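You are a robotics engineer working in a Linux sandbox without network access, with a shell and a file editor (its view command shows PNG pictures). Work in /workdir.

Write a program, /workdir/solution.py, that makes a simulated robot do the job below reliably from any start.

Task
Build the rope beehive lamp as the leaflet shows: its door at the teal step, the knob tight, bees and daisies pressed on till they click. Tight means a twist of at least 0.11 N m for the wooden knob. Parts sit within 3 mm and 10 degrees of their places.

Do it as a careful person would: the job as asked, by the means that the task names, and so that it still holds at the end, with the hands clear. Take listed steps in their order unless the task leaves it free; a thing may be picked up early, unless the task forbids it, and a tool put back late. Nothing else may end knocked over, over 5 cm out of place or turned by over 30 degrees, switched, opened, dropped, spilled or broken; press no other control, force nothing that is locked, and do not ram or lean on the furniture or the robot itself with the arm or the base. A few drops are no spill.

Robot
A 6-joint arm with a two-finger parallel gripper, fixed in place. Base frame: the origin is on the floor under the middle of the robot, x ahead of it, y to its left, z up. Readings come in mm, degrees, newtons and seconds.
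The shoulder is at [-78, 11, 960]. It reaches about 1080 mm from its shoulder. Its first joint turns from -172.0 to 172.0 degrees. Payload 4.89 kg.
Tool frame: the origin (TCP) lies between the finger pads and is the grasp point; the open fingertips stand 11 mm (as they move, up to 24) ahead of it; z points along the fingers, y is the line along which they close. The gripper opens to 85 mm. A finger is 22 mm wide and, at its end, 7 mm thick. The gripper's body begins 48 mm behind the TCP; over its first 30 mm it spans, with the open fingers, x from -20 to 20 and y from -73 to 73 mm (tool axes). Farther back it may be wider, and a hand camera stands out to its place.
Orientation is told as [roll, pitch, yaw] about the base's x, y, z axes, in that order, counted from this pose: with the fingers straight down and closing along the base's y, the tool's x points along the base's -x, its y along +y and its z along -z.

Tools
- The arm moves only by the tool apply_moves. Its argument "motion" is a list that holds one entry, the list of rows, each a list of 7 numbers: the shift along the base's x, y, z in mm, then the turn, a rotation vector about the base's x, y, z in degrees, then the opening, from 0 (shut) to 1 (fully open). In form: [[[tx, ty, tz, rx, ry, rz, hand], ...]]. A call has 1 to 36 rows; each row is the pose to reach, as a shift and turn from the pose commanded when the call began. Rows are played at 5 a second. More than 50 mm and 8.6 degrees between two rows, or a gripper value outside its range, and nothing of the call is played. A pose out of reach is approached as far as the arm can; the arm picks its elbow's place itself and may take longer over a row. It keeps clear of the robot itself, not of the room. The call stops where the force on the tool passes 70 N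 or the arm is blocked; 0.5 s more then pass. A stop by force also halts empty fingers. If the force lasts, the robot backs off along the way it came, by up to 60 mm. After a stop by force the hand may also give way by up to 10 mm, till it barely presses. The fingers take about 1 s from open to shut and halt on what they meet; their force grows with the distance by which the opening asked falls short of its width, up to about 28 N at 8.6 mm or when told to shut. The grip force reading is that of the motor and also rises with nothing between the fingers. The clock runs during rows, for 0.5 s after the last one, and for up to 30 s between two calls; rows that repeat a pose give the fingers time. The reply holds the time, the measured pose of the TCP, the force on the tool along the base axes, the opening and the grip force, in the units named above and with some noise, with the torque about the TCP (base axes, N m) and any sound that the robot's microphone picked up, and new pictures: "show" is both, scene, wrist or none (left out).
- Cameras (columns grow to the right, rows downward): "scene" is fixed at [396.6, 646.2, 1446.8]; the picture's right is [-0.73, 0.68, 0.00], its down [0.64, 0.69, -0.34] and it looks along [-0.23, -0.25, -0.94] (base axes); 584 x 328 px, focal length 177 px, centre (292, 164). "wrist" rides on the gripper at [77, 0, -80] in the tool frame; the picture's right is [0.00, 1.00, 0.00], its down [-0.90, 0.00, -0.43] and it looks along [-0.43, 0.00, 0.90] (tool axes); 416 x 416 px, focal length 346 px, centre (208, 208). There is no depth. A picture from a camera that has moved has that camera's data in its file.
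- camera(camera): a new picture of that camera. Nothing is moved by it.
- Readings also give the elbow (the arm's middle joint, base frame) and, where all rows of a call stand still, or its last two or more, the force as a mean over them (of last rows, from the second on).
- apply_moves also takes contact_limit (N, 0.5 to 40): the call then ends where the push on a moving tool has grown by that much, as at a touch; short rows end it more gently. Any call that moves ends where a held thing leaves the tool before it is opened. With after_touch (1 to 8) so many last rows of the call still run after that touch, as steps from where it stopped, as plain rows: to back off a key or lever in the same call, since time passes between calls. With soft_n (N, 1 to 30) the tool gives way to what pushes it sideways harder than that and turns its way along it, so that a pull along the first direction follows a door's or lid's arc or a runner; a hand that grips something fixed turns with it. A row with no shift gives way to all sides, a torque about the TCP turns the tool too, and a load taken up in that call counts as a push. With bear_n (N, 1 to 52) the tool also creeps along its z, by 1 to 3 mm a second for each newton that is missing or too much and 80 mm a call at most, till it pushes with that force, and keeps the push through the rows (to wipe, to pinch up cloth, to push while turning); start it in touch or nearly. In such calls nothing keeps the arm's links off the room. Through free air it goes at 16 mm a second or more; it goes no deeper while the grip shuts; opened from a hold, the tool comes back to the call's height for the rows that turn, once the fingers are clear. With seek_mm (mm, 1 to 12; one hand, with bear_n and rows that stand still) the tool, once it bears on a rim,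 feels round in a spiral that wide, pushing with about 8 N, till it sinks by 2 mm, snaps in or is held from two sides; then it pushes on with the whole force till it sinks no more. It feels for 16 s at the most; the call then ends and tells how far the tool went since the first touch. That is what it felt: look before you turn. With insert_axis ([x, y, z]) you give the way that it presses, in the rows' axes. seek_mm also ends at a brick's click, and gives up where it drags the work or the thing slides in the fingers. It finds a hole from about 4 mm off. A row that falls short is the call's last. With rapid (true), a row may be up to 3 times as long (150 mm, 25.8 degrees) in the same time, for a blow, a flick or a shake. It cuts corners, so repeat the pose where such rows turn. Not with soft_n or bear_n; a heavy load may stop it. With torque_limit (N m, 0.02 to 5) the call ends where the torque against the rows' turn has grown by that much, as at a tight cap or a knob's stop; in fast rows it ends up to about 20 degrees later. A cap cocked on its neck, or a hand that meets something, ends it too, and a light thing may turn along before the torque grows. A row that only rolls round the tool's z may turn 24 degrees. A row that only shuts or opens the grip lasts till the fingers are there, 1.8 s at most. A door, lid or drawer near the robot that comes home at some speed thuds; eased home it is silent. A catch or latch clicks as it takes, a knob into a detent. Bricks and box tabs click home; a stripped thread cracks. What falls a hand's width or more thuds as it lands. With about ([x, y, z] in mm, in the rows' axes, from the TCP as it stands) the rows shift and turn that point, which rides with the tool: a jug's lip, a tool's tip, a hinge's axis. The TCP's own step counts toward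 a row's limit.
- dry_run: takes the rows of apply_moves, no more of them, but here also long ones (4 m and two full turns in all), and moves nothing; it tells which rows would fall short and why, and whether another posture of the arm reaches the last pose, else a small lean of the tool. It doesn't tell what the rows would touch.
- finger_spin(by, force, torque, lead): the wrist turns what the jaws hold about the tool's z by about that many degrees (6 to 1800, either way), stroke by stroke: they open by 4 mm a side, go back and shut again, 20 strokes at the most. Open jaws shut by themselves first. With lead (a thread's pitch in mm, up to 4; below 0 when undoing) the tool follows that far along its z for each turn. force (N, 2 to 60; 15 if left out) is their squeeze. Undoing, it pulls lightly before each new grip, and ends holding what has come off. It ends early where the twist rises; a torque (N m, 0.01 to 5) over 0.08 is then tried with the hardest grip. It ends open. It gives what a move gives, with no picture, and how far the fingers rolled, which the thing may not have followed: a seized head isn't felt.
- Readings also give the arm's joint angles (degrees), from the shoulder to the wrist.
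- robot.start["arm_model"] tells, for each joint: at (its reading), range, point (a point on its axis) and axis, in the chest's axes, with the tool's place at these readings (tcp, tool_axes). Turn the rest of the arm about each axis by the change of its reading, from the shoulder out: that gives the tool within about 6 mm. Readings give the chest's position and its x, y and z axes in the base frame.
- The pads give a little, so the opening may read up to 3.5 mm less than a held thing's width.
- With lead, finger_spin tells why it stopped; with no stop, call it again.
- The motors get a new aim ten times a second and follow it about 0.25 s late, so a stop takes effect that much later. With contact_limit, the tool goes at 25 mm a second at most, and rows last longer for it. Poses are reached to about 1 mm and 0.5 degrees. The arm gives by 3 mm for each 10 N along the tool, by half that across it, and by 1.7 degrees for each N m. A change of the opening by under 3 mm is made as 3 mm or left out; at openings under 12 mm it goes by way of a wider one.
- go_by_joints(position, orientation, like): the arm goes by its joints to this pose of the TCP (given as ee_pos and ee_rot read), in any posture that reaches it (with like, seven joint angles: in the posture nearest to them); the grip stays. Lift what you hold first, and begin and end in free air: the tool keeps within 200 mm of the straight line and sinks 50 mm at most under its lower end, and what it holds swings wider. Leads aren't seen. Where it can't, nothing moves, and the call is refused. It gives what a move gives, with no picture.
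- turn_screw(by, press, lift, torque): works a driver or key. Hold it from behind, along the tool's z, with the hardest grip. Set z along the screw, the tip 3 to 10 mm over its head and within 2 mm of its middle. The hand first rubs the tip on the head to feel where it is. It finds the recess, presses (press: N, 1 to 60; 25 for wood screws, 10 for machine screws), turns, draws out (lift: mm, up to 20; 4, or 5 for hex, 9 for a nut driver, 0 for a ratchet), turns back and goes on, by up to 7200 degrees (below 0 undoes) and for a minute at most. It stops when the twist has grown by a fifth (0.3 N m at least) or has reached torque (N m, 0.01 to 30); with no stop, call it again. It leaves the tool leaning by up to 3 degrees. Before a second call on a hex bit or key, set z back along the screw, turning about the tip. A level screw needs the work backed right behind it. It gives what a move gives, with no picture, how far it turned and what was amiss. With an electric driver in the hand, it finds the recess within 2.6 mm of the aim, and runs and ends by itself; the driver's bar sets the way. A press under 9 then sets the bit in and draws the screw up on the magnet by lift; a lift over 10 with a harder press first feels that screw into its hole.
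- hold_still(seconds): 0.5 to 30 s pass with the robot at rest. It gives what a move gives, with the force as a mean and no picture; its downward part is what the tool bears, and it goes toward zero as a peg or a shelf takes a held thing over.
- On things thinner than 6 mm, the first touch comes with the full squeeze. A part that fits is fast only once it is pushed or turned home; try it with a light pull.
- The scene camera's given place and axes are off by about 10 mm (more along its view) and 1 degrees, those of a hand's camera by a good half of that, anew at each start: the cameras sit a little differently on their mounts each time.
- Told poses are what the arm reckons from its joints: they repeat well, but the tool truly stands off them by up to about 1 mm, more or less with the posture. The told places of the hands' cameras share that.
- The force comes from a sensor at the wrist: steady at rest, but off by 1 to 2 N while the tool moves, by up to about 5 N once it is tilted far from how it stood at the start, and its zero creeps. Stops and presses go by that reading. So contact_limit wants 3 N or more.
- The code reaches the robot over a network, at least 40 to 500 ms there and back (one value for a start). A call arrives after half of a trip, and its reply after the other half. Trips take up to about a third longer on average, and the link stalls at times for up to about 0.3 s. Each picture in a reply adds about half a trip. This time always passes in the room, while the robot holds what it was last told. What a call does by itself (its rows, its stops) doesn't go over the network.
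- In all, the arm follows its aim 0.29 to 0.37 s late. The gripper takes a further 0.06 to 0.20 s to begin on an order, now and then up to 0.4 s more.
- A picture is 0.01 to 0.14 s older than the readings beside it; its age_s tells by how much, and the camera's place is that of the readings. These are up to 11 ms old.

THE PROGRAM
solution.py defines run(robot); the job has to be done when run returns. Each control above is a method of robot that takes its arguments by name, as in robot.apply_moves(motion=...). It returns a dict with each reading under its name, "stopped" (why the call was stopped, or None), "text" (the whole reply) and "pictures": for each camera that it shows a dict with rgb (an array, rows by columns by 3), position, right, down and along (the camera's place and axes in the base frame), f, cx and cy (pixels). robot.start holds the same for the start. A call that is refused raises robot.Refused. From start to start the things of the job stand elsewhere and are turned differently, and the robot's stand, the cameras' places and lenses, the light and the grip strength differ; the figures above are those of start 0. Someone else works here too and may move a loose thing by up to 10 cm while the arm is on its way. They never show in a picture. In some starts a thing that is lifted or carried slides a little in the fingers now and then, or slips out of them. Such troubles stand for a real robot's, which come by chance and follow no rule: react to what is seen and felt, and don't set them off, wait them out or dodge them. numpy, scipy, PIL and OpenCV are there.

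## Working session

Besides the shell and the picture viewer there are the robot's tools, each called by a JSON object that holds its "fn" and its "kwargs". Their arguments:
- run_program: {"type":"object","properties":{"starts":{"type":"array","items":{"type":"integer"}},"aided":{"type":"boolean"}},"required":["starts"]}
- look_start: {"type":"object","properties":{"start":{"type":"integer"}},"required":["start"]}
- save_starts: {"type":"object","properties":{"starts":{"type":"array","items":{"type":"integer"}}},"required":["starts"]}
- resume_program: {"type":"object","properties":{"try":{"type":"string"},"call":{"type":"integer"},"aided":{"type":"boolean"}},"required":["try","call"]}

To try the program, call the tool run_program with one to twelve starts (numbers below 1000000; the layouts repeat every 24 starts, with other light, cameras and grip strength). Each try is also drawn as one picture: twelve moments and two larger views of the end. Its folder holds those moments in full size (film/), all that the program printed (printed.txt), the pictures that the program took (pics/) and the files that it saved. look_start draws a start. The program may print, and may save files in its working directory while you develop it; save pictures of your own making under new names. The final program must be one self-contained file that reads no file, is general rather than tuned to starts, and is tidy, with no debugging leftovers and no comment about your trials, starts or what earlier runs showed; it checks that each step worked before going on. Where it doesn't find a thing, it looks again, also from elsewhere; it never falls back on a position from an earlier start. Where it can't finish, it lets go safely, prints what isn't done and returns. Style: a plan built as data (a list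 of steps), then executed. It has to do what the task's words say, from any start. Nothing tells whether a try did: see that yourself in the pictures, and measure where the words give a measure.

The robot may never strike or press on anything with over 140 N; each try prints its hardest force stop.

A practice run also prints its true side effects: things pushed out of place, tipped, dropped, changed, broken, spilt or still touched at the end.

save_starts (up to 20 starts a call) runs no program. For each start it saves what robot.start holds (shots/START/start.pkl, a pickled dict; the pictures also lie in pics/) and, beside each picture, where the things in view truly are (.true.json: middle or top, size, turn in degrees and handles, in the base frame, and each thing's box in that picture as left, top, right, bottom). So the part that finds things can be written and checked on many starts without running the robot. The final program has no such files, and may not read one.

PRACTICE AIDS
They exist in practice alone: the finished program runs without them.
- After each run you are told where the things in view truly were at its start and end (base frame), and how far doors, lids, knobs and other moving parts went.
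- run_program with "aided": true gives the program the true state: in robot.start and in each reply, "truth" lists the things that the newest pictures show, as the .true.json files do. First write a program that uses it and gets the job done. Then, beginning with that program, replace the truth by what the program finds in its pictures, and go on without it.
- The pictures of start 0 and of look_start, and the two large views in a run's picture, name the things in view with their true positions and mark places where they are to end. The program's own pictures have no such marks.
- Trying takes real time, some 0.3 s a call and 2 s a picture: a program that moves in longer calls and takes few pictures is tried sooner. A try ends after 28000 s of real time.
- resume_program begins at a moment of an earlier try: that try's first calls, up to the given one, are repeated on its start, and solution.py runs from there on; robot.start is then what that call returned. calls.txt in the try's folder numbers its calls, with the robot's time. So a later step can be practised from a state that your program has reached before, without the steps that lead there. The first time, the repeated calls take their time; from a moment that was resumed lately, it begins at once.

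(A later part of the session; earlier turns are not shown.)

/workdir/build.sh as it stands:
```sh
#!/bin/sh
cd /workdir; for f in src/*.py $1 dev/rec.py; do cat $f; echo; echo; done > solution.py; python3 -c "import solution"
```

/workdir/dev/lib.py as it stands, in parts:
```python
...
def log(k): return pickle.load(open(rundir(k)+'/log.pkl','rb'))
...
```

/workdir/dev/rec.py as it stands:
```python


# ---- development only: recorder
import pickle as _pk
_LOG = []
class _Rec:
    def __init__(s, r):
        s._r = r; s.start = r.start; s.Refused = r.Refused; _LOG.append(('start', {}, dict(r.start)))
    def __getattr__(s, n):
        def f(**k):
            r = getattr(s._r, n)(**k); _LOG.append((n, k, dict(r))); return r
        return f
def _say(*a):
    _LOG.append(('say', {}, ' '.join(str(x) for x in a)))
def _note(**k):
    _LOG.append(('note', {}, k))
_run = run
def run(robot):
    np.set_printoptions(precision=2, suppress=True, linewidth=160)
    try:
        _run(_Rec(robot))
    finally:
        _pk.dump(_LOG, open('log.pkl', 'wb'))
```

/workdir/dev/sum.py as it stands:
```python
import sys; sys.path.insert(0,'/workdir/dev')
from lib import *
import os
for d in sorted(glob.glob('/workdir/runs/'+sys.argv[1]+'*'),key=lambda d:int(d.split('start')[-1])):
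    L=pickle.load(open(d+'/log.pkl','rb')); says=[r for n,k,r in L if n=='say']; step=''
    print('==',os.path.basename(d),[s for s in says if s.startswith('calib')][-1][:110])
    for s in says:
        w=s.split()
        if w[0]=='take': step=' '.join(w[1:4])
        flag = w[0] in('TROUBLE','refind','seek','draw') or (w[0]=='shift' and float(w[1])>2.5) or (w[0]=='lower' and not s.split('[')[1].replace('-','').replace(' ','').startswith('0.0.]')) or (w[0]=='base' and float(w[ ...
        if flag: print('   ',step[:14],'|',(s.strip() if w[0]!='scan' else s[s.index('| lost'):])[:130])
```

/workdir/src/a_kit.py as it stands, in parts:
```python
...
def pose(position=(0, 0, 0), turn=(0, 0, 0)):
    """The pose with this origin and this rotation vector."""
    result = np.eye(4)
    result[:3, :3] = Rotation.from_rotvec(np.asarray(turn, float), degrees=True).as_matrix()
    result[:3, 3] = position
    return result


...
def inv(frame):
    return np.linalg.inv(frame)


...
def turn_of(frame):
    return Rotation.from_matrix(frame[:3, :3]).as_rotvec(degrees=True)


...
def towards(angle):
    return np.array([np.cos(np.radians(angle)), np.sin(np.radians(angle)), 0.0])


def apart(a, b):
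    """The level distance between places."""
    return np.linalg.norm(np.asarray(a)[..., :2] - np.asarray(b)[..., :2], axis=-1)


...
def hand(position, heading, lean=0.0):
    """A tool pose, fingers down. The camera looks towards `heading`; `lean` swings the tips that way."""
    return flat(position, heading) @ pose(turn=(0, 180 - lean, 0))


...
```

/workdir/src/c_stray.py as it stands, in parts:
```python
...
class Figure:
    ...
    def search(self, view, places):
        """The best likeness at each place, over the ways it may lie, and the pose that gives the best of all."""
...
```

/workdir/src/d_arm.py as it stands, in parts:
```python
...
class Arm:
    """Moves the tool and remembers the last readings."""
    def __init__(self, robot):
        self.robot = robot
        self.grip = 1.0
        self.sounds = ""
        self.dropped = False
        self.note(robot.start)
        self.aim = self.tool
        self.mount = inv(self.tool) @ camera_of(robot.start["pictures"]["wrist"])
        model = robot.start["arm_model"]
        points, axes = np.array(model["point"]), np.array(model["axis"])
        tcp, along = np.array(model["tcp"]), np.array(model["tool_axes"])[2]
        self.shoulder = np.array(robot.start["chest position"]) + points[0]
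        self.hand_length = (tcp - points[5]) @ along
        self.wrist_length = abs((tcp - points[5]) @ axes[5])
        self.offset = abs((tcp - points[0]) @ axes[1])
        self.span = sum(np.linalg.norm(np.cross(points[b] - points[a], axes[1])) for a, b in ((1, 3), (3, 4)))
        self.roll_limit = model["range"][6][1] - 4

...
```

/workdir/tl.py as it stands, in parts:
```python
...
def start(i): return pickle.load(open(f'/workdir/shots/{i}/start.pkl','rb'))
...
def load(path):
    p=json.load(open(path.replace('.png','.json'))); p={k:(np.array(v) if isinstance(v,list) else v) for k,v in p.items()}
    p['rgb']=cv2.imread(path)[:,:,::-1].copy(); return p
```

{"fn": "run_program", "kwargs": {"starts": [7,8,9,10,11,12], "aided": true}}

```text
start 7: the program ran to its end; ended at 973 s after 375 calls; force stops 0; side effects: none; picture: runs/018_start7/film.png
truly, at the start (base frame, mm): wood slice base middle [713.0, 250.0, 815.0], turned -90.0 degrees; battery tea light middle [479.0, 389.0, 756.0], turned -9.0 degrees; battery tea light middle [495.0, 111.0, 756.0], turned -127.0 degrees; door rope coil middle [510.0, 559.0, 748.0], turned 46.0 degrees; door rope coil middle [518.0, -121.0, 748.0], turned 133.0 degrees; wide rope coil middle [805.0, 619.0, 748.0], turned -70.0 degrees; broad rope coil middle [834.0, -56.0, 748.0], turned 96.0 degrees; middle rope coil middle [732.0, 449.0, 748.0], turned -66.0 degrees; narrow rope coil middle [698.0, 47.0, 748.0], turned 84.0 degrees; top rope coil middle [546.0, 406.0, 748.0], turned -97.0 degrees; wooden knob middle [554.0, 91.0, 753.0], turned -137.0 degrees; resin bee middle [566.0, 212.0, 747.0], turned -79.0 degrees; resin bee middle [507.0, 182.0, 747.0], turned 0.0 degrees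; resin bee middle [547.0, 41.0, 747.0], turned 180.0 degrees; wooden daisy middle [547.0, 283.0, 747.0], turned -64.0 degrees; wooden daisy middle [733.0, -67.0, 747.0], turned -160.0 degrees
truly, at the end (base frame, mm): wood slice base middle [713.0, 250.0, 815.0], turned -90.0 degrees; battery tea light middle [683.0, 250.0, 783.0], turned -39.0 degrees; door rope coil middle [714.0, 250.0, 795.0], turned -90.0 degrees; door rope coil middle [715.0, 250.0, 780.0], turned -90.0 degrees; wide rope coil middle [713.0, 249.0, 811.0], turned 89.0 degrees; broad rope coil middle [713.0, 250.0, 826.0], turned 89.0 degrees; middle rope coil middle [713.0, 249.0, 842.0], turned 89.0 degrees; narrow rope coil middle [714.0, 250.0, 857.0], turned 89.0 degrees; top rope coil middle [714.0, 249.0, 873.0], turned -90.0 degrees; wooden knob middle [713.0, 250.0, 895.0], turned -160.0 degrees; resin bee middle [701.0, 336.0, 809.0], turned -90.0 degrees; resin bee middle [701.0, 164.0, 824.0], turned -91.0 degrees; wooden daisy middle [645.0, 304.0, 780.0], turned -127.0 degrees; wooden daisy middle [644.0, 196.0, 780.0], turned -162.0 degrees
rear tea light: the tea light is not where it was
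wide coil (layer 3): the part slipped out of the fingers
The lamp is built.

start 8: the program ran to its end; ended at 799 s after 333 calls; force stops 0; side effects: none; picture: runs/018_start8/film.png
truly, at the start (base frame, mm): wood slice base middle [713.0, 300.0, 815.0], turned -90.0 degrees; battery tea light middle [471.0, 473.0, 756.0], turned -14.0 degrees; battery tea light middle [551.0, 335.0, 756.0], turned -98.0 degrees; door rope coil middle [549.0, 652.0, 748.0], turned 41.0 degrees; door rope coil middle [567.0, -107.0, 748.0], turned -3.0 degrees; wide rope coil middle [718.0, 645.0, 748.0], turned -6.0 degrees; broad rope coil middle [749.0, -58.0, 748.0], turned 82.0 degrees; middle rope coil middle [745.0, 495.0, 748.0], turned -69.0 degrees; narrow rope coil middle [773.0, 76.0, 748.0], turned -79.0 degrees; top rope coil middle [625.0, 463.0, 748.0], turned -72.0 degrees; wooden knob middle [602.0, 112.0, 753.0], turned -5.0 degrees; resin bee middle [486.0, 402.0, 747.0], turned 129.0 degrees; wooden daisy middle [541.0, 505.0, 747.0], turned 78.0 degrees; wooden daisy middle [487.0, 121.0, 747.0], turned -134.0 degrees
truly, at the end (base frame, mm): wood slice base middle [713.0, 301.0, 815.0], turned -90.0 degrees; battery tea light middle [683.0, 300.0, 783.0], turned -44.0 degrees; door rope coil middle [714.0, 301.0, 780.0], turned -89.0 degrees; door rope coil middle [714.0, 301.0, 795.0], turned -90.0 degrees; wide rope coil middle [713.0, 300.0, 811.0], turned 89.0 degrees; broad rope coil middle [713.0, 301.0, 826.0], turned 90.0 degrees; middle rope coil middle [713.0, 300.0, 842.0], turned 90.0 degrees; narrow rope coil middle [713.0, 301.0, 857.0], turned -90.0 degrees; top rope coil middle [713.0, 301.0, 873.0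], turned -91.0 degrees; wooden knob middle [713.0, 301.0, 895.0], turned -4.0 degrees; wooden daisy middle [644.0, 247.0, 780.0], turned -91.0 degrees
The lamp is built.

start 9: the program ran to its end; ended at 870 s after 394 calls; force stops 0; side effects: none; picture: runs/018_start9/film.png
truly, at the start (base frame, mm): wood slice base middle [398.0, 610.0, 815.0], turned -45.0 degrees; battery tea light middle [449.0, 357.0, 756.0], turned -150.0 degrees; battery tea light middle [178.0, 492.0, 756.0], turned 75.0 degrees; door rope coil middle [104.0, 751.0, 748.0], turned -51.0 degrees; door rope coil middle [570.0, 209.0, 748.0], turned 69.0 degrees; wide rope coil middle [221.0, 900.0, 748.0], turned -138.0 degrees; broad rope coil middle [690.0, 445.0, 748.0], turned -129.0 degrees; middle rope coil middle [303.0, 776.0, 748.0], turned -15.0 degrees; narrow rope coil middle [568.0, 515.0, 748.0], turned -127.0 degrees; top rope coil middle [156.0, 593.0, 748.0], turned 19.0 degrees; wooden knob middle [485.0, 455.0, 753.0], turned 86.0 degrees; resin bee middle [280.0, 489.0, 747.0], turned 21.0 degrees; resin bee middle [398.0, 375.0, 747.0], turned 45.0 degrees; resin bee middle [318.0, 411.0, 747.0], turned -48.0 degrees; wooden daisy middle [231.0, 553.0, 747.0], turned 33.0 degrees; wooden daisy middle [555.0, 405.0, 747.0], turned 95.0 degrees
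truly, at the end (base frame, mm): wood slice base middle [398.0, 610.0, 815.0], turned -45.0 degrees; battery tea light middle [377.0, 589.0, 783.0], turned 60.0 degrees; door rope coil middle [399.0, 612.0, 780.0], turned -46.0 degrees; door rope coil middle [399.0, 611.0, 795.0], turned -45.0 degrees; wide rope coil middle [398.0, 610.0, 811.0], turned -45.0 degrees; broad rope coil middle [398.0, 610.0, 826.0], turned -45.0 degrees; middle rope coil middle [399.0, 610.0, 842.0], turned 135.0 degrees; narrow rope coil middle [398.0, 610.0, 857.0], turned -47.0 degrees; top rope coil middle [398.0, 610.0, 873.0], turned -45.0 degrees; wooden knob middle [398.0, 610.0, 895.0], turned 85.0 degrees; resin bee middle [329.0, 663.0, 809.0], turned -45.0 degrees; resin bee middle [485.0, 602.0, 849.0], turned -45.0 degrees; resin bee middle [450.0, 540.0, 824.0], turned -45.0 degrees; wooden daisy middle [312.0, 600.0, 780.0], turned -9.0 degrees; wooden daisy middle [387.0, 524.0, 780.0], turned 100.0 degrees
broad coil (layer 4): the part slipped out of the fingers
middle coil (layer 5): the middle coil has shifted in the fingers
The lamp is built.

start 10: the program ran to its end; ended at 939 s after 363 calls; force stops 0; side effects: none; picture: runs/018_start10/film.png
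truly, at the start (base frame, mm): wood slice base middle [713.0, 350.0, 815.0], turned -90.0 degrees; battery tea light middle [658.0, 500.0, 756.0], turned -6.0 degrees; battery tea light middle [662.0, 134.0, 756.0], turned -55.0 degrees; door rope coil middle [551.0, 681.0, 748.0], turned -85.0 degrees; door rope coil middle [584.0, 2.0, 748.0], turned -83.0 degrees; wide rope coil middle [733.0, 675.0, 748.0], turned -70.0 degrees; broad rope coil middle [749.0, 35.0, 748.0], turned 171.0 degrees; middle rope coil middle [763.0, 535.0, 748.0], turned -60.0 degrees; narrow rope coil middle [770.0, 176.0, 748.0], turned -84.0 degrees; top rope coil middle [547.0, 451.0, 748.0], turned 74.0 degrees; wooden knob middle [694.0, 187.0, 753.0], turned -104.0 degrees; resin bee middle [531.0, 352.0, 747.0], turned -97.0 degrees; resin bee middle [510.0, 256.0, 747.0], turned 150.0 degrees; resin bee middle [495.0, 144.0, 747.0], turned 134.0 degrees; wooden daisy middle [475.0, 322.0, 747.0], turned -83.0 degrees; wooden daisy middle [627.0, 194.0, 747.0], turned -88.0 degrees
truly, at the end (base frame, mm): wood slice base middle [713.0, 350.0, 815.0], turned -90.0 degrees; battery tea light middle [684.0, 350.0, 783.0], turned -19.0 degrees; door rope coil middle [715.0, 350.0, 795.0], turned -90.0 degrees; door rope coil middle [715.0, 350.0, 780.0], turned -90.0 degrees; wide rope coil middle [714.0, 349.0, 811.0], turned 89.0 degrees; broad rope coil middle [713.0, 350.0, 826.0], turned -91.0 degrees; middle rope coil middle [714.0, 350.0, 842.0], turned 90.0 degrees; narrow rope coil middle [713.0, 350.0, 857.0], turned -90.0 degrees; top rope coil middle [713.0, 350.0, 873.0], turned 90.0 degrees; wooden knob middle [713.0, 350.0, 895.0], turned -119.0 degrees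; resin bee middle [701.0, 436.0, 809.0], turned -90.0 degrees; resin bee middle [701.0, 264.0, 824.0], turned -90.0 degrees; resin bee middle [769.0, 283.0, 849.0], turned -90.0 degrees; wooden daisy middle [645.0, 404.0, 780.0], turned -126.0 degrees; wooden daisy middle [645.0, 296.0, 780.0], turned -54.0 degrees
front tea light: the tea light is not where it was
The lamp is built.

start 11: the program ran to its end; ended at 346 s after 179 calls; force stops 0; side effects: none; picture: runs/018_start11/film.png
truly, at the start (base frame, mm): wood slice base middle [327.0, 610.0, 815.0], turned -45.0 degrees; battery tea light middle [82.0, 519.0, 756.0], turned -118.0 degrees; battery tea light middle [48.0, 601.0, 756.0], turned -152.0 degrees; door rope coil middle [-14.0, 739.0, 748.0], turned -147.0 degrees; door rope coil middle [468.0, 262.0, 748.0], turned 131.0 degrees; wide rope coil middle [112.0, 854.0, 748.0], turned -25.0 degrees; broad rope coil middle [651.0, 368.0, 748.0], turned -162.0 degrees; middle rope coil middle [232.0, 776.0, 748.0], turned -15.0 degrees; narrow rope coil middle [491.0, 496.0, 748.0], turned -142.0 degrees; top rope coil middle [119.0, 634.0, 748.0], turned -62.0 degrees; wooden knob middle [354.0, 324.0, 753.0], turned 29.0 degrees; resin bee middle [173.0, 514.0, 747.0], turned -147.0 degrees; resin bee middle [297.0, 362.0, 747.0], turned -41.0 degrees; resin bee middle [246.0, 393.0, 747.0], turned -105.0 degrees; wooden daisy middle [140.0, 462.0, 747.0], turned -87.0 degrees; wooden daisy middle [345.0, 400.0, 747.0], turned 151.0 degrees
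truly, at the end (base frame, mm): wood slice base middle [328.0, 610.0, 815.0], turned -45.0 degrees; battery tea light middle [349.0, 631.0, 783.0], turned 10.0 degrees; battery tea light middle [307.0, 589.0, 783.0], turned -167.0 degrees; door rope coil middle [329.0, 612.0, 780.0], turned -46.0 degrees; door rope coil middle [329.0, 612.0, 795.0], turned -46.0 degrees; wide rope coil middle [112.0, 854.0, 748.0], turned -25.0 degrees; broad rope coil middle [651.0, 368.0, 748.0], turned -162.0 degrees; middle rope coil middle [232.0, 776.0, 748.0], turned -15.0 degrees; narrow rope coil middle [491.0, 496.0, 748.0], turned -142.0 degrees; top rope coil middle [119.0, 634.0, 748.0], turned -62.0 degrees; wooden knob middle [354.0, 324.0, 753.0], turned 29.0 degrees; resin bee middle [173.0, 514.0, 747.0], turned -147.0 degrees; resin bee middle [297.0, 362.0, 747.0], turned -41.0 degrees; resin bee middle [246.0, 393.0, 747.0], turned -105.0 degrees; wooden daisy middle [241.0, 599.0, 780.0], turned -118.0 degrees; wooden daisy middle [317.0, 524.0, 780.0], turned 172.0 degrees
left daisy: the daisy is not where it was
wide coil (layer 3): a move fell short
wide coil (layer 3): a move fell short
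wide coil (layer 3): a move fell short
wide coil (layer 3): a move fell short
wide coil (layer 3): a move fell short
Stopped: the wide coil (layer 3) could not be fitted. Not done: wide coil (layer 3), broad coil (layer 4), middle coil (layer 5), narrow coil (layer 6), top coil (layer 7), knob, bee on the short stem, bee on the middle stem, bee on the tall stem

start 12: the program ran to its end; ended at 844 s after 357 calls; force stops 0; side effects: none; picture: runs/018_start12/film.png
truly, at the start (base frame, mm): wood slice base middle [398.0, 610.0, 815.0], turned -45.0 degrees; battery tea light middle [263.0, 459.0, 756.0], turned 88.0 degrees; battery tea light middle [298.0, 398.0, 756.0], turned -17.0 degrees; door rope coil middle [53.0, 765.0, 748.0], turned 26.0 degrees; door rope coil middle [533.0, 205.0, 748.0], turned 49.0 degrees; wide rope coil middle [260.0, 959.0, 748.0], turned 122.0 degrees; broad rope coil middle [759.0, 511.0, 748.0], turned -155.0 degrees; middle rope coil middle [281.0, 760.0, 748.0], turned -10.0 degrees; narrow rope coil middle [587.0, 467.0, 748.0], turned -26.0 degrees; top rope coil middle [155.0, 654.0, 748.0], turned 96.0 degrees; wooden knob middle [614.0, 366.0, 753.0], turned -124.0 degrees; resin bee middle [487.0, 375.0, 747.0], turned -153.0 degrees; wooden daisy middle [441.0, 431.0, 747.0], turned 2.0 degrees
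truly, at the end (base frame, mm): wood slice base middle [398.0, 610.0, 815.0], turned -45.0 degrees; battery tea light middle [377.0, 589.0, 783.0], turned -18.0 degrees; door rope coil middle [400.0, 611.0, 780.0], turned -46.0 degrees; door rope coil middle [400.0, 612.0, 795.0], turned -45.0 degrees; wide rope coil middle [399.0, 610.0, 811.0], turned -45.0 degrees; broad rope coil middle [398.0, 611.0, 826.0], turned -45.0 degrees; middle rope coil middle [398.0, 611.0, 842.0], turned 134.0 degrees; narrow rope coil middle [398.0, 610.0, 857.0], turned -45.0 degrees; top rope coil middle [398.0, 611.0, 873.0], turned 135.0 degrees; wooden knob middle [398.0, 610.0, 895.0], turned -124.0 degrees; resin bee middle [485.0, 602.0, 849.0], turned -46.0 degrees; wooden daisy middle [312.0, 600.0, 780.0], turned -46.0 degrees; wooden daisy middle [387.0, 524.0, 780.0], turned 27.0 degrees
The lamp is built.
```

```bash
cd /workdir && python3 dev/sum.py 018; cat dev/show.py; python3 dev/show.py 018_start11 | tail -60
```

```text
== 018_start7 calib [ 1.82  0.12 -3.64] [-0.9   0.39  0.78] [712.52 250.1  771.62] -90.00082707673306 0.34958779931281714
    rear tea light | TROUBLE rear tea light the tea light is not where it was
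    rear tea light | refind [ 0.38  0.09 -0.  ] -0.11
    left daisy [54 | seek [ 0.24 -0.3   0.1 ] [-1.86 -0.93  7.65] heard: snap
    right daisy [7 | seek [ 0.63 -1.13  2.52] [-1.6   0.56  8.11] heard: snap
    door coil (lay | TROUBLE wide coil (layer 3) the part slipped out of the fingers
    door coil (lay | refind [ 0.38 -0.26 -0.  ] -0.18
    top coil (laye | shift 5.9 px
== 018_start8 calib [ 1.46 -0.76 -0.57] [-0.04 -0.03 -0.02] [713.03 299.62 772.11] -90.07920736047815 0.2670108216669212
    rear tea light | base [ 0.04 -0.34 -0.  ] -0.13 0.74
    left daisy [54 | seek [ 0.59 -0.95  0.2 ] [-1.4  -1.24  6.34] heard: snap
    broad coil (la | shift 2.8 px
== 018_start9 calib [ 1.    2.29 -6.03] [ 0.78 -0.01 -0.39] [398.35 610.19 771.64] -45.05006288341607 0.2111965189930438
    left daisy [23 | seek [ 0.51 -0.25 -0.2 ] [-0.45 -2.18  8.26] heard: snap
    broad coil (la | TROUBLE broad coil (layer 4) the part slipped out of the fingers
    broad coil (la | refind [ 0.34 -0.31 -0.  ] -0.17
    middle coil (l | TROUBLE middle coil (layer 5) the middle coil has shifted in the fingers
    middle coil (l | refind [ 0.12  0.05 -0.  ] -0.06
== 018_start10 calib [-1.89  0.62 12.05] [-0.17  0.06  0.28] [712.85 349.81 771.25] -90.0336186536706 0.2667992497990579
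    rear tea light | base [ 0.19  0.13 -0.  ] -0.15 0.71
    front tea ligh | TROUBLE front tea light the tea light is not where it was
    front tea ligh | refind [-0.32  0.17  0.  ] 0.13
== 018_start11 calib [-0.05 -0.45  5.38] [ 0.16 -0.16 -0.37] [327.41 610.18 771.8 ] -45.10698884813824 0.21219371291250777
    left daisy [14 | TROUBLE left daisy the daisy is not where it was
    left daisy [14 | refind [-0.37  0.03  0.  ] -0.09
    left daisy [23 | seek [ 0.84 -1.19  0.4 ] [-1.21 -1.86  7.15] heard: snap
    right daisy [3 | seek [-0.38 -0.44  0.4 ] [-2.13 -1.06  5.52] heard: snap
    door coil (lay | TROUBLE wide coil (layer 3) a move fell short
    door coil (lay | TROUBLE wide coil (layer 3) a move fell short
    door coil (lay | TROUBLE wide coil (layer 3) a move fell short
    door coil (lay | TROUBLE wide coil (layer 3) a move fell short
    door coil (lay | TROUBLE wide coil (layer 3) a move fell short
== 018_start12 calib [ 7.82 -1.45 13.72] [-0.21 -0.46 -0.47] [398.55 609.47 771.67] -45.06205726405339 0.3586875691366264
    rear tea light | shift 7.9 px
    left daisy [18 | seek [ 0.69 -0.6   0.6 ] [-0.71 -1.98  7.18] heard: snap
import pickle,sys,glob
d=sorted(glob.glob('/workdir/runs/*'+sys.argv[1]+'*'))[-1] if len(sys.argv)>1 else sorted(glob.glob('/workdir/runs/*'))[-1]
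print(d)
for n,k,r in pickle.load(open(d+'/log.pkl','rb')):
    if n=='say': print(r)
  hunt [([234.0, 481.0, 740.0], 0.85), ([210.0, 742.0, 740.0], 0.59), ([279.0, 538.0, 740.0], 0.53), ([240.0, 736.0, 740.0], 0.48)]
examine daisy [233.68 480.58 739.8 ] -> [232.75 479.84 740.89] tilt 3 yaw 126 sunk 0.4 merit 0.91
  scan daisy 1.95 daisy 1.94 bee 1.90 bee 1.78 bee 1.73 top 1.58 | lost []
take left daisy [233.2  479.84 739.8 ] 17 cost 1.3 lean 0 51.0
  refit [-0.22  0.02  0.  ] 0.07 0.89
  grip 14.9 15.6
  gripped [ 0.19  0.1  29.  ] [ 0.45  0.08 29.  ] -0.27 0.74
  carry [232.97 479.79 768.91] [241.27 600.08 819.3 ] 12 [49, 49, 53, 73, 73, 73, 73, 79, 79]
  held [ 3.59  0.22 -3.82] [-0.96  0.5  -0.71] 0.74 14.9
    shift 1.3 px
  base [ 0.7  -0.14 -0.  ] -0.87 0.90
  lower [0. 0.] [0.37 0.11 4.8 ] [-0.5 -0.4  0.1]
  seek [ 0.84 -1.19  0.4 ] [-1.21 -1.86  7.15] heard: snap
  inspect [ 0.85 -1.08  0.61] [0.23 0.37 0.52] 0.91
  scan daisy 1.97 knob 1.95 bee 1.80 bee 1.71 | lost []
take right daisy [344.65 400.36 739.8 ] 7 cost 0.5 lean 0 132.0
  refit [0.25 0.04 0.  ] -0.42 0.88
  grip 14.9 15.9
  gripped [-0.11  0.46 29.3 ] [-0.37  0.11 29.3 ] 0.01 0.63
  carry [344.89 400.43 768.91] [315.54 523.49 819.6 ] 12 [49, 49, 49, 53, 73, 73, 73, 80, 80]
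  held [ 3.75  0.38 -4.42] [-0.97 -1.05 -1.39] 0.74 14.9
    shift 1.2 px
  base [-0.3   0.35  0.  ] 1.58 0.95
  lower [0. 0.] [-0.77 -0.33  3.3 ] [0.1 0.1 0.3]
  seek [-0.38 -0.44  0.4 ] [-2.13 -1.06  5.52] heard: snap
  inspect [-0.05 -0.47  0.42] [ 0.11 -0.09 -0.12] 0.87
  scan door 1.81 door 1.42 | lost []
take door coil (layer 1) [-15.33 740.27 739.8 ] -147 cost 0.5 lean 0 180.0
  refit [-0.22  0.25 -0.  ] -0.37 0.94
  grip 22.0 28.9
  gripped [-0.1  -0.14 31.1 ] [-0.04  0.02 31.1 ] 0.43 0.57
  carry [-15.01 740.19 770.66] [327.69 610.36 931.9 ] 12 [51, 51, 51, 51, 51, 59, 59, 59, 59, 59, 59, 59, 75, 92, 112, 112, 132, 152, 172, 192, 192, 192, 192, 192, 192]
  held [ 0.03 -0.01 -0.04] [-0.07 -0.11 -0.09] 0.67 22.0
    shift 0.1 px
  base [ 0.46 -0.43 -0.  ] -0.48 0.95
  lower [0. 0.] [ 0.1  -0.03 41.2 ] [-0.15  0.08 -0.25]
  inspect [ 0.02 -0.16 -0.8 ] [ 0.16 -0.11 -0.21] 0.70
  scan knob 1.88 door 1.84 broad 1.51 | lost []
take door coil (layer 2) [469.13 262.71 739.8 ] 131 cost 0.8 lean 0 180.0
  refit [0.1  0.13 0.  ] -0.01 1.00
  grip 22.0 29.0
  gripped [ 0.31  0.01 31.1 ] [ 0.23  0.03 31.1 ] -0.21 0.67
  carry [468.97 262.7  770.66] [327.53 609.93 931.9 ] 12 [51, 51, 51, 51, 51, 51, 70, 70, 70, 70, 70, 70, 70, 70, 70, 70, 70, 51, 51, 55, 75, 87, 107, 127, 127, 127, 127, 132, 152, 172, 192, 192, 192, 192, 192, 192]
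  held [ 0.08  0.   -0.05] [ 0.06  0.14 -0.69] 0.71 22.0
    shift 0.1 px
  base [-0.15 -0.14 -0.  ] 0.03 0.95
  lower [0. 0.] [-0.18  0.44 26.2 ] [ 0.05  0.25 -0.22]
  inspect [ 0.07  0.25 -0.07] [-0.3   0.13 -1.07] 0.64
  scan knob 1.93 bee 1.84 bee 1.79 bee 1.77 top 1.68 narrow 1.61 | lost []
  scan bee 1.88 bee 1.79 top 1.70 | lost []
  scan top 1.82 bee 1.76 | lost []
  scan narrow 1.76 broad 1.70 | lost []
  scan knob 1.94 bee 1.80 bee 1.78 narrow 1.59 | lost []
  scan broad 1.71 | lost []
  scan knob 1.89 | lost []
TROUBLE wide coil (layer 3) a move fell short
TROUBLE wide coil (layer 3) a move fell short
TROUBLE wide coil (layer 3) a move fell short
TROUBLE wide coil (layer 3) a move fell short
TROUBLE wide coil (layer 3) a move fell short
```

```bash
cd /workdir && python3 dev/show.py 018_start11 | head -24; python3 - <<'EOF'
import sys; sys.path.insert(0,'dev')
from lib import *
L=log('018_start11')
for n,k,r in L[-24:]:
    if n=='say': print(r)
    elif n=='apply_moves': print(len(k['motion'][0]), np.array(k['motion'][0][-1]), r['ee_pos'], r['ee_rot'], r['joint angles'], r['stopped']); 
print([r['text'] for n,k,r in L if n=='apply_moves'][-1])
EOF
```

```text
/workdir/runs/018_start11
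calib [-0.38 -0.46  5.38] [ 0.16 -0.1  -0.35] [327.41 610.24 771.79] -45.077125287280275 0.1617201970110545
calib [-0.05 -0.45  5.38] [ 0.16 -0.16 -0.37] [327.41 610.18 771.8 ] -45.10698884813824 0.21219371291250777
  scan knob 1.94 daisy 1.93 daisy 1.89 bee 1.86 tea 1.83 bee 1.83 bee 1.77 top 1.64 | lost []
  scan daisy 1.97 bee 1.83 tea 1.79 tea 1.79 bee 1.73 top 1.71 door 1.70 middle 1.51 | lost []
  scan tea 1.84 top 1.81 door 1.79 bee 1.76 tea 1.75 wide 1.70 middle 1.69 | lost []
  scan narrow 1.78 | lost []
  scan knob 1.94 daisy 1.92 door 1.82 bee 1.82 bee 1.78 narrow 1.65 | lost []
  scan broad 1.71 | lost []
  scan daisy 1.97 tea 1.83 tea 1.82 bee 1.78 top 1.68 door 1.66 | lost []
take rear tea light [ 81.83 518.24 739.8 ] 0 cost 10.0 lean 10 -110.0
  refit [0.1 0.3 0. ] -5.79 0.95
  grip 27.3 3.6
  gripped [ 3.08 -0.12 32.46] [ 2.9   0.04 32.49] 0.58 0.78
  carry [ 81.09 515.43 772.5 ] [351.23 632.57 816.3 ] 6 [53, 53, 53, 53, 53, 53, 53, 53, 53, 53, 53, 53, 53, 53, 70, 90, 110, 110, 110, 107, 127, 147, 167, 187, 187, 187, 187]
  held [ 0.5   0.05 -0.51] [-0.17  0.56  0.03] 0.73 27.3
    shift 0.1 px
  base [ 0.09 -0.38 -0.  ] -0.07 0.76
  lower [0. 0.] [-0.02 -0.23  0.  ] [0.  0.  0.5]
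  inspect [ 0.08 -0.03  0.12] [-0.18  0.23 -0.47] 0.94
  scan bee 1.81 tea 1.79 top 1.77 | lost []
take front tea light [ 47.72 600.17 739.8 ] 0 cost 10.2 lean 10 90.0
  refit [-0.61  0.39 -0.  ] -8.79 0.97
  grip 27.9 4.0
  scan knob 1.94 bee 1.80 bee 1.78 narrow 1.59 | lost []
7 [219.14  -7.22   0.03   0.04  -0.01 -15.58   0.38] [584.3, 304.3, 1040.2] [0.0, 0.0, 30.2] [17.4, 14.9, 0.0, 88.1, 103.0, 90.0, -12.9] None
  scan broad 1.71 | lost []
6 [-134.56 -108.44   -0.12    0.      0.     -3.44    0.38] [449.1, 196.4, 1039.6] [-0.2, 0.0, 26.9] [8.9, -8.8, 0.0, 113.3, 104.6, 90.1, -18.0] None
  scan knob 1.89 | lost []
15 [-508.75  223.01    0.06    0.03    0.06   79.09    0.38] [251.6, 282.5, 1040.1] [0.0, 0.2, 57.5] [32.8, -23.8, 0.0, 123.5, 99.5, 90.1, -24.7] None
TROUBLE wide coil (layer 3) a move fell short
3 [ 0.    0.    0.    0.   -0.   -0.    0.48] [251.8, 282.4, 1040.1] [0.1, 0.2, 57.5] [32.7, -23.7, 0.0, 123.5, 99.5, 90.0, -24.7] None
6 [  0.     0.   -85.3    0.     0.    -0.     0.48] [252.0, 282.6, 1048.2] [0.1, 0.2, 57.5] [32.7, -24.0, 0.0, 122.4, 98.2, 90.0, -24.7] None
TROUBLE wide coil (layer 3) a move fell short
3 [ 0.    0.    0.   -0.    0.   -0.    0.59] [251.9, 282.6, 1048.1] [0.1, 0.2, 57.5] [32.7, -24.0, 0.0, 122.4, 98.2, 90.0, -24.7] None
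6 [  0.     0.   -93.4   -0.    -0.    -0.     0.59] [251.9, 282.6, 1048.1] [0.1, 0.2, 57.5] [32.7, -24.0, 0.0, 122.4, 98.2, 90.0, -24.7] None
TROUBLE wide coil (layer 3) a move fell short
3 [ 0.    0.    0.   -0.    0.   -0.    0.69] [251.9, 282.6, 1048.1] [0.1, 0.2, 57.5] [32.7, -24.0, 0.0, 122.4, 98.2, 90.0, -24.7] None
6 [  0.     0.   -93.3   -0.    -0.    -0.     0.69] [251.9, 282.6, 1048.1] [0.1, 0.2, 57.5] [32.7, -24.0, 0.0, 122.4, 98.2, 90.0, -24.7] None
TROUBLE wide coil (layer 3) a move fell short
3 [ 0.   0.   0.  -0.   0.  -0.   0.8] [251.9, 282.6, 1048.1] [0.1, 0.2, 57.5] [32.7, -24.0, 0.0, 122.4, 98.2, 90.0, -24.7] None
6 [  0.    0.  -93.3  -0.   -0.   -0.    0.8] [251.9, 282.6, 1048.1] [0.1, 0.2, 57.5] [32.7, -24.0, 0.0, 122.4, 98.2, 90.0, -24.7] None
TROUBLE wide coil (layer 3) a move fell short
3 [ 0.   0.   0.  -0.   0.  -0.   0.9] [251.9, 282.6, 1048.1] [0.1, 0.2, 57.5] [32.7, -24.0, 0.0, 122.4, 98.2, 90.0, -24.7] None
6 [  0.    0.  -93.3  -0.   -0.   -0.    0.9] [251.9, 282.6, 1048.1] [0.1, 0.2, 57.5] [32.7, -24.0, 0.0, 122.4, 98.2, 90.0, -24.7] None
t: 345.7
ee_pos: [251.9, 282.6, 1048.1]
ee_rot: [0.1, 0.2, 57.5]
contact_force: [0.1, -0.3, -0.2]
wrist_torque: [0.04, 0.02, 0.0]
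opening: 77.2
finger_force: 0.0
joint angles: [32.7, -24.0, 0.0, 122.4, 98.2, 90.0, -24.7]
elbow: [-88.9, -87.0, 1348.0]
out of reach, approached as far as the arm can: row 1 (row 1: the arm would meet the robot's body; short by 25.0 mm and 0.0 degrees)
joints allow a turn about the tool's z of: [200.0, 0.0]
chest position: [-0.0, -0.3, 960.1]
chest axes: [[1.0, 0.0, 0.0], [0.0, 1.0, 0.0], [0.0, 0.0, 1.0]]
```

```bash
cd /workdir && cat > dev/x5.py <<'EOF'
def run(robot):
    arm = Arm(robot)
    print(arm.shoulder, arm.hand_length, arm.wrist_length, arm.offset, arm.span, robot.start['arm_model'])
    for swing in (80, 50, 20, -10):
        for z in (770, 955, 1040, 1120):
            for turn in (0, 90):
                goal = hand(np.r_[(arm.shoulder + 600 * towards(swing))[:2], z], swing + turn)
                poses = [goal] + [pose(-d * towards(swing)) @ goal for d in range(60, 400, 10)]
                rows = [[*(s[:3, 3] - arm.aim[:3, 3]), *turn_of(s @ inv(arm.aim)), 1.0] for s in poses]
                r = robot.dry_run(motion=[np.array(rows).tolist()])
                import re
                m = re.search(r'rows? (\d+)', r['text'])
                print(swing, z, turn, 600 - 40 - 10 * int(m.group(1)) if m else None, r['text'][:170].replace('\n', ' | '))
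EOF
./build.sh dev/x5.py; python3 - <<'EOF'
import pickle,glob,json,numpy as np
for s in range(24):
    st=pickle.load(open(f'/workdir/shots/{s}/start.pkl','rb'))
    sh=np.array(st['chest position'])+np.array(st['arm_model']['point'][0])
    T=json.load(open(glob.glob(f'/workdir/shots/{s}/pics/*scene*.true.json')[0]))
    T=T if isinstance(T,list) else T.get('things',T)
    d={}
    for t in T: d.setdefault(t['name'],[]).append(np.hypot(*(np.array(t['centre'][:2])-sh[:2])))
    print(s,sh.round(), 'base %.0f'%d.get('wood slice base',[0])[0],'nearest %.0f'%min(min(v) for v in d.values()), 'farthest %.0f'%max(max(v) for k,v in d.items() if 'leaflet' not in k))
EOF
```

```text
0 [ 60.  -0. 960.] base 807 nearest 619 farthest 973
1 [ 60.  -0. 960.] base 760 nearest 542 farthest 921
2 [ 60.   0. 960.] base 653 nearest 404 farthest 848
3 [ 60.  -0. 960.] base 699 nearest 443 farthest 957
4 [ 60.  -0. 960.] base 653 nearest 441 farthest 859
5 [ 60.  -0. 960.] base 708 nearest 472 farthest 931
6 [ 60.   0. 960.] base 719 nearest 486 farthest 964
7 [ 60.   0. 960.] base 699 nearest 449 farthest 968
8 [ 60.   0. 960.] base 719 nearest 444 farthest 921
9 [ 60.   0. 960.] base 697 nearest 485 farthest 914
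10 [ 60.  -0. 960.] base 741 nearest 458 farthest 953
11 [ 60.  -0. 960.] base 666 nearest 433 farthest 856
12 [ 60.   0. 960.] base 697 nearest 464 farthest 980
13 [ 60.  -0. 960.] base 751 nearest 548 farthest 976
14 [ 60.  -0. 960.] base 714 nearest 460 farthest 987
15 [ 60.   0. 960.] base 719 nearest 452 farthest 953
16 [ 60.  -0. 960.] base 616 nearest 407 farthest 856
17 [ 60.   0. 960.] base 731 nearest 485 farthest 941
18 [ 60.   0. 960.] base 695 nearest 473 farthest 913
19 [ 60.  -0. 960.] base 699 nearest 484 farthest 902
20 [ 60.  -0. 960.] base 732 nearest 460 farthest 963
21 [ 60.   0. 960.] base 653 nearest 436 farthest 841
22 [ 60.   0. 960.] base 732 nearest 506 farthest 975
23 [ 60.   0. 960.] base 697 nearest 446 farthest 908
```

{"fn": "run_program", "kwargs": {"starts": [11,7], "aided": true}}

```text
start 11: the program ran to its end; ended at 7 s after 32 calls; force stops 0; side effects: none; picture: runs/019_start11/film.png
truly, at the start (base frame, mm): wood slice base middle [327.0, 610.0, 815.0], turned -45.0 degrees; battery tea light middle [82.0, 519.0, 756.0], turned -118.0 degrees; battery tea light middle [48.0, 601.0, 756.0], turned -152.0 degrees; door rope coil middle [-14.0, 739.0, 748.0], turned -147.0 degrees; door rope coil middle [468.0, 262.0, 748.0], turned 131.0 degrees; wide rope coil middle [112.0, 854.0, 748.0], turned -25.0 degrees; broad rope coil middle [651.0, 368.0, 748.0], turned -162.0 degrees; middle rope coil middle [232.0, 776.0, 748.0], turned -15.0 degrees; narrow rope coil middle [491.0, 496.0, 748.0], turned -142.0 degrees; top rope coil middle [119.0, 634.0, 748.0], turned -62.0 degrees; wooden knob middle [354.0, 324.0, 753.0], turned 29.0 degrees; resin bee middle [173.0, 514.0, 747.0], turned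 -147.0 degrees; resin bee middle [297.0, 362.0, 747.0], turned -41.0 degrees; resin bee middle [246.0, 393.0, 747.0], turned -105.0 degrees; wooden daisy middle [140.0, 462.0, 747.0], turned -87.0 degrees; wooden daisy middle [345.0, 400.0, 747.0], turned 151.0 degrees
truly, at the end (base frame, mm): wood slice base middle [327.0, 610.0, 815.0], turned -45.0 degrees; battery tea light middle [82.0, 519.0, 756.0], turned -118.0 degrees; battery tea light middle [48.0, 601.0, 756.0], turned -152.0 degrees; door rope coil middle [-14.0, 739.0, 748.0], turned -147.0 degrees; door rope coil middle [468.0, 262.0, 748.0], turned 131.0 degrees; wide rope coil middle [112.0, 854.0, 748.0], turned -25.0 degrees; broad rope coil middle [651.0, 368.0, 748.0], turned -162.0 degrees; middle rope coil middle [232.0, 776.0, 748.0], turned -15.0 degrees; narrow rope coil middle [491.0, 496.0, 748.0], turned -142.0 degrees; top rope coil middle [119.0, 634.0, 748.0], turned -62.0 degrees; wooden knob middle [354.0, 324.0, 753.0], turned 29.0 degrees; resin bee middle [173.0, 514.0, 747.0], turned -147.0 degrees; resin bee middle [297.0, 362.0, 747.0], turned -41.0 degrees; resin bee middle [246.0, 393.0, 747.0], turned -105.0 degrees; wooden daisy middle [140.0, 462.0, 747.0], turned -87.0 degrees; wooden daisy middle [345.0, 400.0, 747.0], turned 151.0 degrees
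hort: row 18, 19, 20, 21, 22, 23, 24, 25, 26, 27, 28, 29, 30, 31, 32, 33, 34, 35 (row 18: the arm would meet the robot's body; short by 11.0 mm and 0.0 degree
80 1040 90 380 would fall short: row 18, 19, 20, 21, 22, 23, 24, 25, 26, 27, 28, 29, 30, 31, 32, 33, 34, 35 (row 18: the arm would meet the robot's body; short by 11.0 mm and 0.0 degree
80 1120 0 390 would fall short: row 17, 18, 19, 20, 21, 22, 23, 24, 25, 26, 27, 28, 29, 30, 31, 32, 33, 34, 35 (row 17: the arm would meet the robot's body; short by 10.0 mm and 0.0 de
80 1120 90 390 would fall short: row 17, 18, 19, 20, 21, 22, 23, 24, 25, 26, 27, 28, 29, 30, 31, 32, 33, 34, 35 (row 17: the arm would meet the robot's body; short by 10.0 mm and 0.0 de
50 770 0 270 would fall short: row 29, 30, 31, 32, 33, 34, 35 (row 29: the arm would meet the robot's body; short by 4.0 mm and 0.0 degrees; another posture of the arm reaches the las
50 770 90 270 would fall short: row 29, 30, 31, 32, 33, 34, 35 (row 29: the arm would meet the robot's body; short by 4.0 mm and 0.0 degrees; no clear posture reaches the last pose fro
50 955 0 None every row is in reach
50 955 90 None every row is in reach
50 1040 0 None every row is in reach
50 1040 90 None every row is in reach
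50 1120 0 None every row is in reach
50 1120 90 None every row is in reach
20 770 0 270 would fall short: row 29, 30, 31, 32, 33, 34, 35 (row 29: the arm would meet the robot's body; short by 4.0 mm and 0.0 degrees; another posture of the arm reaches the las
20 770 90 270 would fall short: row 29, 30, 31, 32, 33, 34, 35 (row 29: the arm would meet the robot's body; short by 4.0 mm and 0.0 degrees; another posture of the arm reaches the las
20 955 0 None every row is in reach
20 955 90 None every row is in reach
20 1040 0 None every row is in reach
20 1040 90 None every row is in reach
20 1120 0 None every row is in reach
20 1120 90 None every row is in reach
-10 770 0 270 would fall short: row 29, 30, 31, 32, 33, 34, 35 (row 29: the arm would meet the robot's body; short by 4.0 mm and 0.0 degrees; another posture of the arm reaches the las
-10 770 90 270 would fall short: row 29, 30, 31, 32, 33, 34, 35 (row 29: the arm would meet the robot's body; short by 4.0 mm and 0.0 degrees; another posture of the arm reaches the las
-10 955 0 None every row is in reach
-10 955 90 None every row is in reach
-10 1040 0 None every row is in reach
-10 1040 90 None every row is in reach
-10 1120 0 None every row is in reach
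-10 1120 90 None every row is in reach

start 7: the program ran to its end; ended at 7 s after 32 calls; force stops 0; side effects: none; picture: runs/019_start7/film.png
truly, at the start (base frame, mm): wood slice base middle [713.0, 250.0, 815.0], turned -90.0 degrees; battery tea light middle [479.0, 389.0, 756.0], turned -9.0 degrees; battery tea light middle [495.0, 111.0, 756.0], turned -127.0 degrees; door rope coil middle [510.0, 559.0, 748.0], turned 46.0 degrees; door rope coil middle [518.0, -121.0, 748.0], turned 133.0 degrees; wide rope coil middle [805.0, 619.0, 748.0], turned -70.0 degrees; broad rope coil middle [834.0, -56.0, 748.0], turned 96.0 degrees; middle rope coil middle [732.0, 449.0, 748.0], turned -66.0 degrees; narrow rope coil middle [698.0, 47.0, 748.0], turned 84.0 degrees; top rope coil middle [546.0, 406.0, 748.0], turned -97.0 degrees; wooden knob middle [554.0, 91.0, 753.0], turned -137.0 degrees; resin bee middle [566.0, 212.0, 747.0], turned -79.0 degrees; resin bee middle [507.0, 182.0, 747.0], turned 0.0 degrees; resin bee middle [547.0, 41.0, 747.0], turned 180.0 degrees; wooden daisy middle [547.0, 283.0, 747.0], turned -64.0 degrees; wooden daisy middle [733.0, -67.0, 747.0], turned -160.0 degrees
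truly, at the end (base frame, mm): wood slice base middle [713.0, 250.0, 815.0], turned -90.0 degrees; battery tea light middle [479.0, 389.0, 756.0], turned -9.0 degrees; battery tea light middle [495.0, 111.0, 756.0], turned -127.0 degrees; door rope coil middle [510.0, 559.0, 748.0], turned 46.0 degrees; door rope coil middle [518.0, -121.0, 748.0], turned 133.0 degrees; wide rope coil middle [805.0, 619.0, 748.0], turned -70.0 degrees; broad rope coil middle [834.0, -56.0, 748.0], turned 96.0 degrees; middle rope coil middle [732.0, 449.0, 748.0], turned -66.0 degrees; narrow rope coil middle [698.0, 47.0, 748.0], turned 84.0 degrees; top rope coil middle [546.0, 406.0, 748.0], turned -97.0 degrees; wooden knob middle [554.0, 91.0, 753.0], turned -137.0 degrees; resin bee middle [566.0, 212.0, 747.0], turned -79.0 degrees; resin bee middle [507.0, 182.0, 747.0], turned 0.0 degrees; resin bee middle [547.0, 41.0, 747.0], turned 180.0 degrees; wooden daisy middle [547.0, 283.0, 747.0], turned -64.0 degrees; wooden daisy middle [733.0, -67.0, 747.0], turned -160.0 degrees
hort: row 18, 19, 20, 21, 22, 23, 24, 25, 26, 27, 28, 29, 30, 31, 32, 33, 34, 35 (row 18: the arm would meet the robot's body; short by 10.0 mm and 0.0 degree
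80 1040 90 380 would fall short: row 18, 19, 20, 21, 22, 23, 24, 25, 26, 27, 28, 29, 30, 31, 32, 33, 34, 35 (row 18: the arm would meet the robot's body; short by 10.0 mm and 0.0 degree
80 1120 0 390 would fall short: row 17, 18, 19, 20, 21, 22, 23, 24, 25, 26, 27, 28, 29, 30, 31, 32, 33, 34, 35 (row 17: the arm would meet the robot's body; short by 10.0 mm and 0.0 de
80 1120 90 390 would fall short: row 17, 18, 19, 20, 21, 22, 23, 24, 25, 26, 27, 28, 29, 30, 31, 32, 33, 34, 35 (row 17: the arm would meet the robot's body; short by 10.0 mm and 0.0 de
50 770 0 260 would fall short: row 30, 31, 32, 33, 34, 35 (row 30: the arm would meet the robot's body; short by 13.0 mm and 0.0 degrees; another posture of the arm reaches the last p
50 770 90 270 would fall short: row 29, 30, 31, 32, 33, 34, 35 (row 29: the arm would meet the robot's body; short by 4.0 mm and 0.0 degrees; no clear posture reaches the last pose fro
50 955 0 None every row is in reach
50 955 90 None every row is in reach
50 1040 0 None every row is in reach
50 1040 90 None every row is in reach
50 1120 0 None every row is in reach
50 1120 90 None every row is in reach
20 770 0 270 would fall short: row 29, 30, 31, 32, 33, 34, 35 (row 29: the arm would meet the robot's body; short by 4.0 mm and 0.0 degrees; another posture of the arm reaches the las
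20 770 90 270 would fall short: row 29, 30, 31, 32, 33, 34, 35 (row 29: the arm would meet the robot's body; short by 4.0 mm and 0.0 degrees; another posture of the arm reaches the las
20 955 0 None every row is in reach
20 955 90 None every row is in reach
20 1040 0 None every row is in reach
20 1040 90 None every row is in reach
20 1120 0 None every row is in reach
20 1120 90 None every row is in reach
-10 770 0 270 would fall short: row 29, 30, 31, 32, 33, 34, 35 (row 29: the arm would meet the robot's body; short by 4.0 mm and 0.0 degrees; another posture of the arm reaches the las
-10 770 90 270 would fall short: row 29, 30, 31, 32, 33, 34, 35 (row 29: the arm would meet the robot's body; short by 4.0 mm and 0.0 degrees; another posture of the arm reaches the las
-10 955 0 None every row is in reach
-10 955 90 None every row is in reach
-10 1040 0 None every row is in reach
-10 1040 90 None every row is in reach
-10 1120 0 None every row is in reach
-10 1120 90 None every row is in reach
```

```bash
cd /workdir && cut -c1-900 runs/019_start11/printed.txt | head -1; cut -c1-40 runs/019_start11/printed.txt | sed -n 2,10p; python3 - <<'EOF'
import sys; sys.path.insert(0,'dev')
from lib import *
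for key in sorted(glob.glob('runs/01[48]_*')):
    L=log(key[5:])
    R=[r for n,k,r in L if n=='apply_moves']
    r=min(R,key=lambda r:r['joint angles'][1]); print(key,r['ee_pos'],r['joint angles'],'%.0f'%apart(r['ee_pos'],[60,0]), sum('out of reach' in r['text'] for r in R))
EOF
```

```text
[ 60.   -0.3 960.1] 241.98074999999997 99.95136000000001 133.94039999999998 816.9540555871693 {'at': [56.03, 1.1, 0.0, 101.87, 102.96, 90.01, 56.01], 'range': [[-170.0, 170.0], [-95.0, 112.0], [0.0, 0.0], [2.0, 164.0], [-66.0, 273.0], [-170.0, 170.0], [-175.0, 175.0]], 'point': [[60.0, 0.0, 0.0], [-54.4, 77.1, 0.0], [-54.4, 77.1, 0.0], [58.8, 10.7, 424.9], [272.2, 327.5, 336.9], [166.9, 398.5, 336.9], [222.8, 481.4, 236.9]], 'axis': [[0.0, 0.0, 1.0], [-0.8293, 0.5588, 0.0], [0.0, 0.0, 0.0], [-0.8293, 0.5588, 0.0], [0.8293, -0.5588, 0.0], [-0.5588, -0.8293, 0.0002], [0.0001, -0.0003, -1.0]], 'slides': [False, False, False, False, False, False, False], 'tcp': [222.8, 481.3, 94.9], 'tool_axes': [[-1.0, -0.0002, -0.0001], [-0.0002, 1.0, -0.0003], [0.0001, -0.0003, -1.0]]}
80 770 0 270 would fall short: row 29, 3
80 770 90 270 would fall short: row 29, 
80 955 0 350 would fall short: row 21, 2
80 955 90 350 would fall short: row 21, 
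80 1040 0 380 would fall short: row 18, 
80 1040 90 380 would fall short: row 18,
80 1120 0 390 would fall short: row 17, 
80 1120 90 390 would fall short: row 17,
50 770 0 270 would fall short: row 29, 3
runs/014_start1 [313.6, 464.3, 1040.3] [46.8, 4.5, 0.0, 100.5, 105.1, 90.2, -14.5] 529 4
runs/014_start2 [392.8, 152.1, 954.2] [3.0, -15.2, 0.0, 131.5, 116.4, 89.9, -21.8] 366 0
runs/014_start3 [466.8, 74.6, 955.5] [-8.6, -7.5, 0.0, 125.4, 118.0, 89.9, -18.9] 414 0
runs/014_start4 [450.2, 161.9, 1040.1] [4.0, -10.9, 0.0, 115.0, 104.3, 89.9, -18.6] 422 0
runs/014_start5 [404.2, 45.5, 1039.4] [-15.3, -23.0, 0.0, 123.3, 100.4, 89.8, -23.0] 347 0
runs/014_start6 [503.0, 204.3, 1040.1] [8.8, -1.3, 0.0, 106.5, 105.3, 90.0, -15.7] 488 0
runs/018_start10 [408.4, 268.3, 1060.0] [19.8, -8.9, 0.0, 110.3, 101.4, 90.0, 19.8] 440 0
runs/018_start11 [252.0, 282.6, 1048.2] [32.7, -24.0, 0.0, 122.4, 98.2, 90.0, -24.7] 342 6
runs/018_start12 [296.1, 395.1, 954.3] [42.0, -4.4, 0.0, 126.4, 132.0, 89.6, -3.0] 460 0
runs/018_start7 [329.8, 206.3, 1039.4] [14.0, -24.2, 0.0, 123.9, 99.6, 89.8, -23.6] 340 0
runs/018_start8 [457.9, 112.8, 954.9] [-3.2, -7.4, 0.0, 125.5, 118.0, 89.9, -18.9] 414 0
runs/018_start9 [144.2, 413.2, 1061.8] [60.0, -11.6, 0.0, 112.2, 100.6, 90.0, 60.0] 422 0
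```

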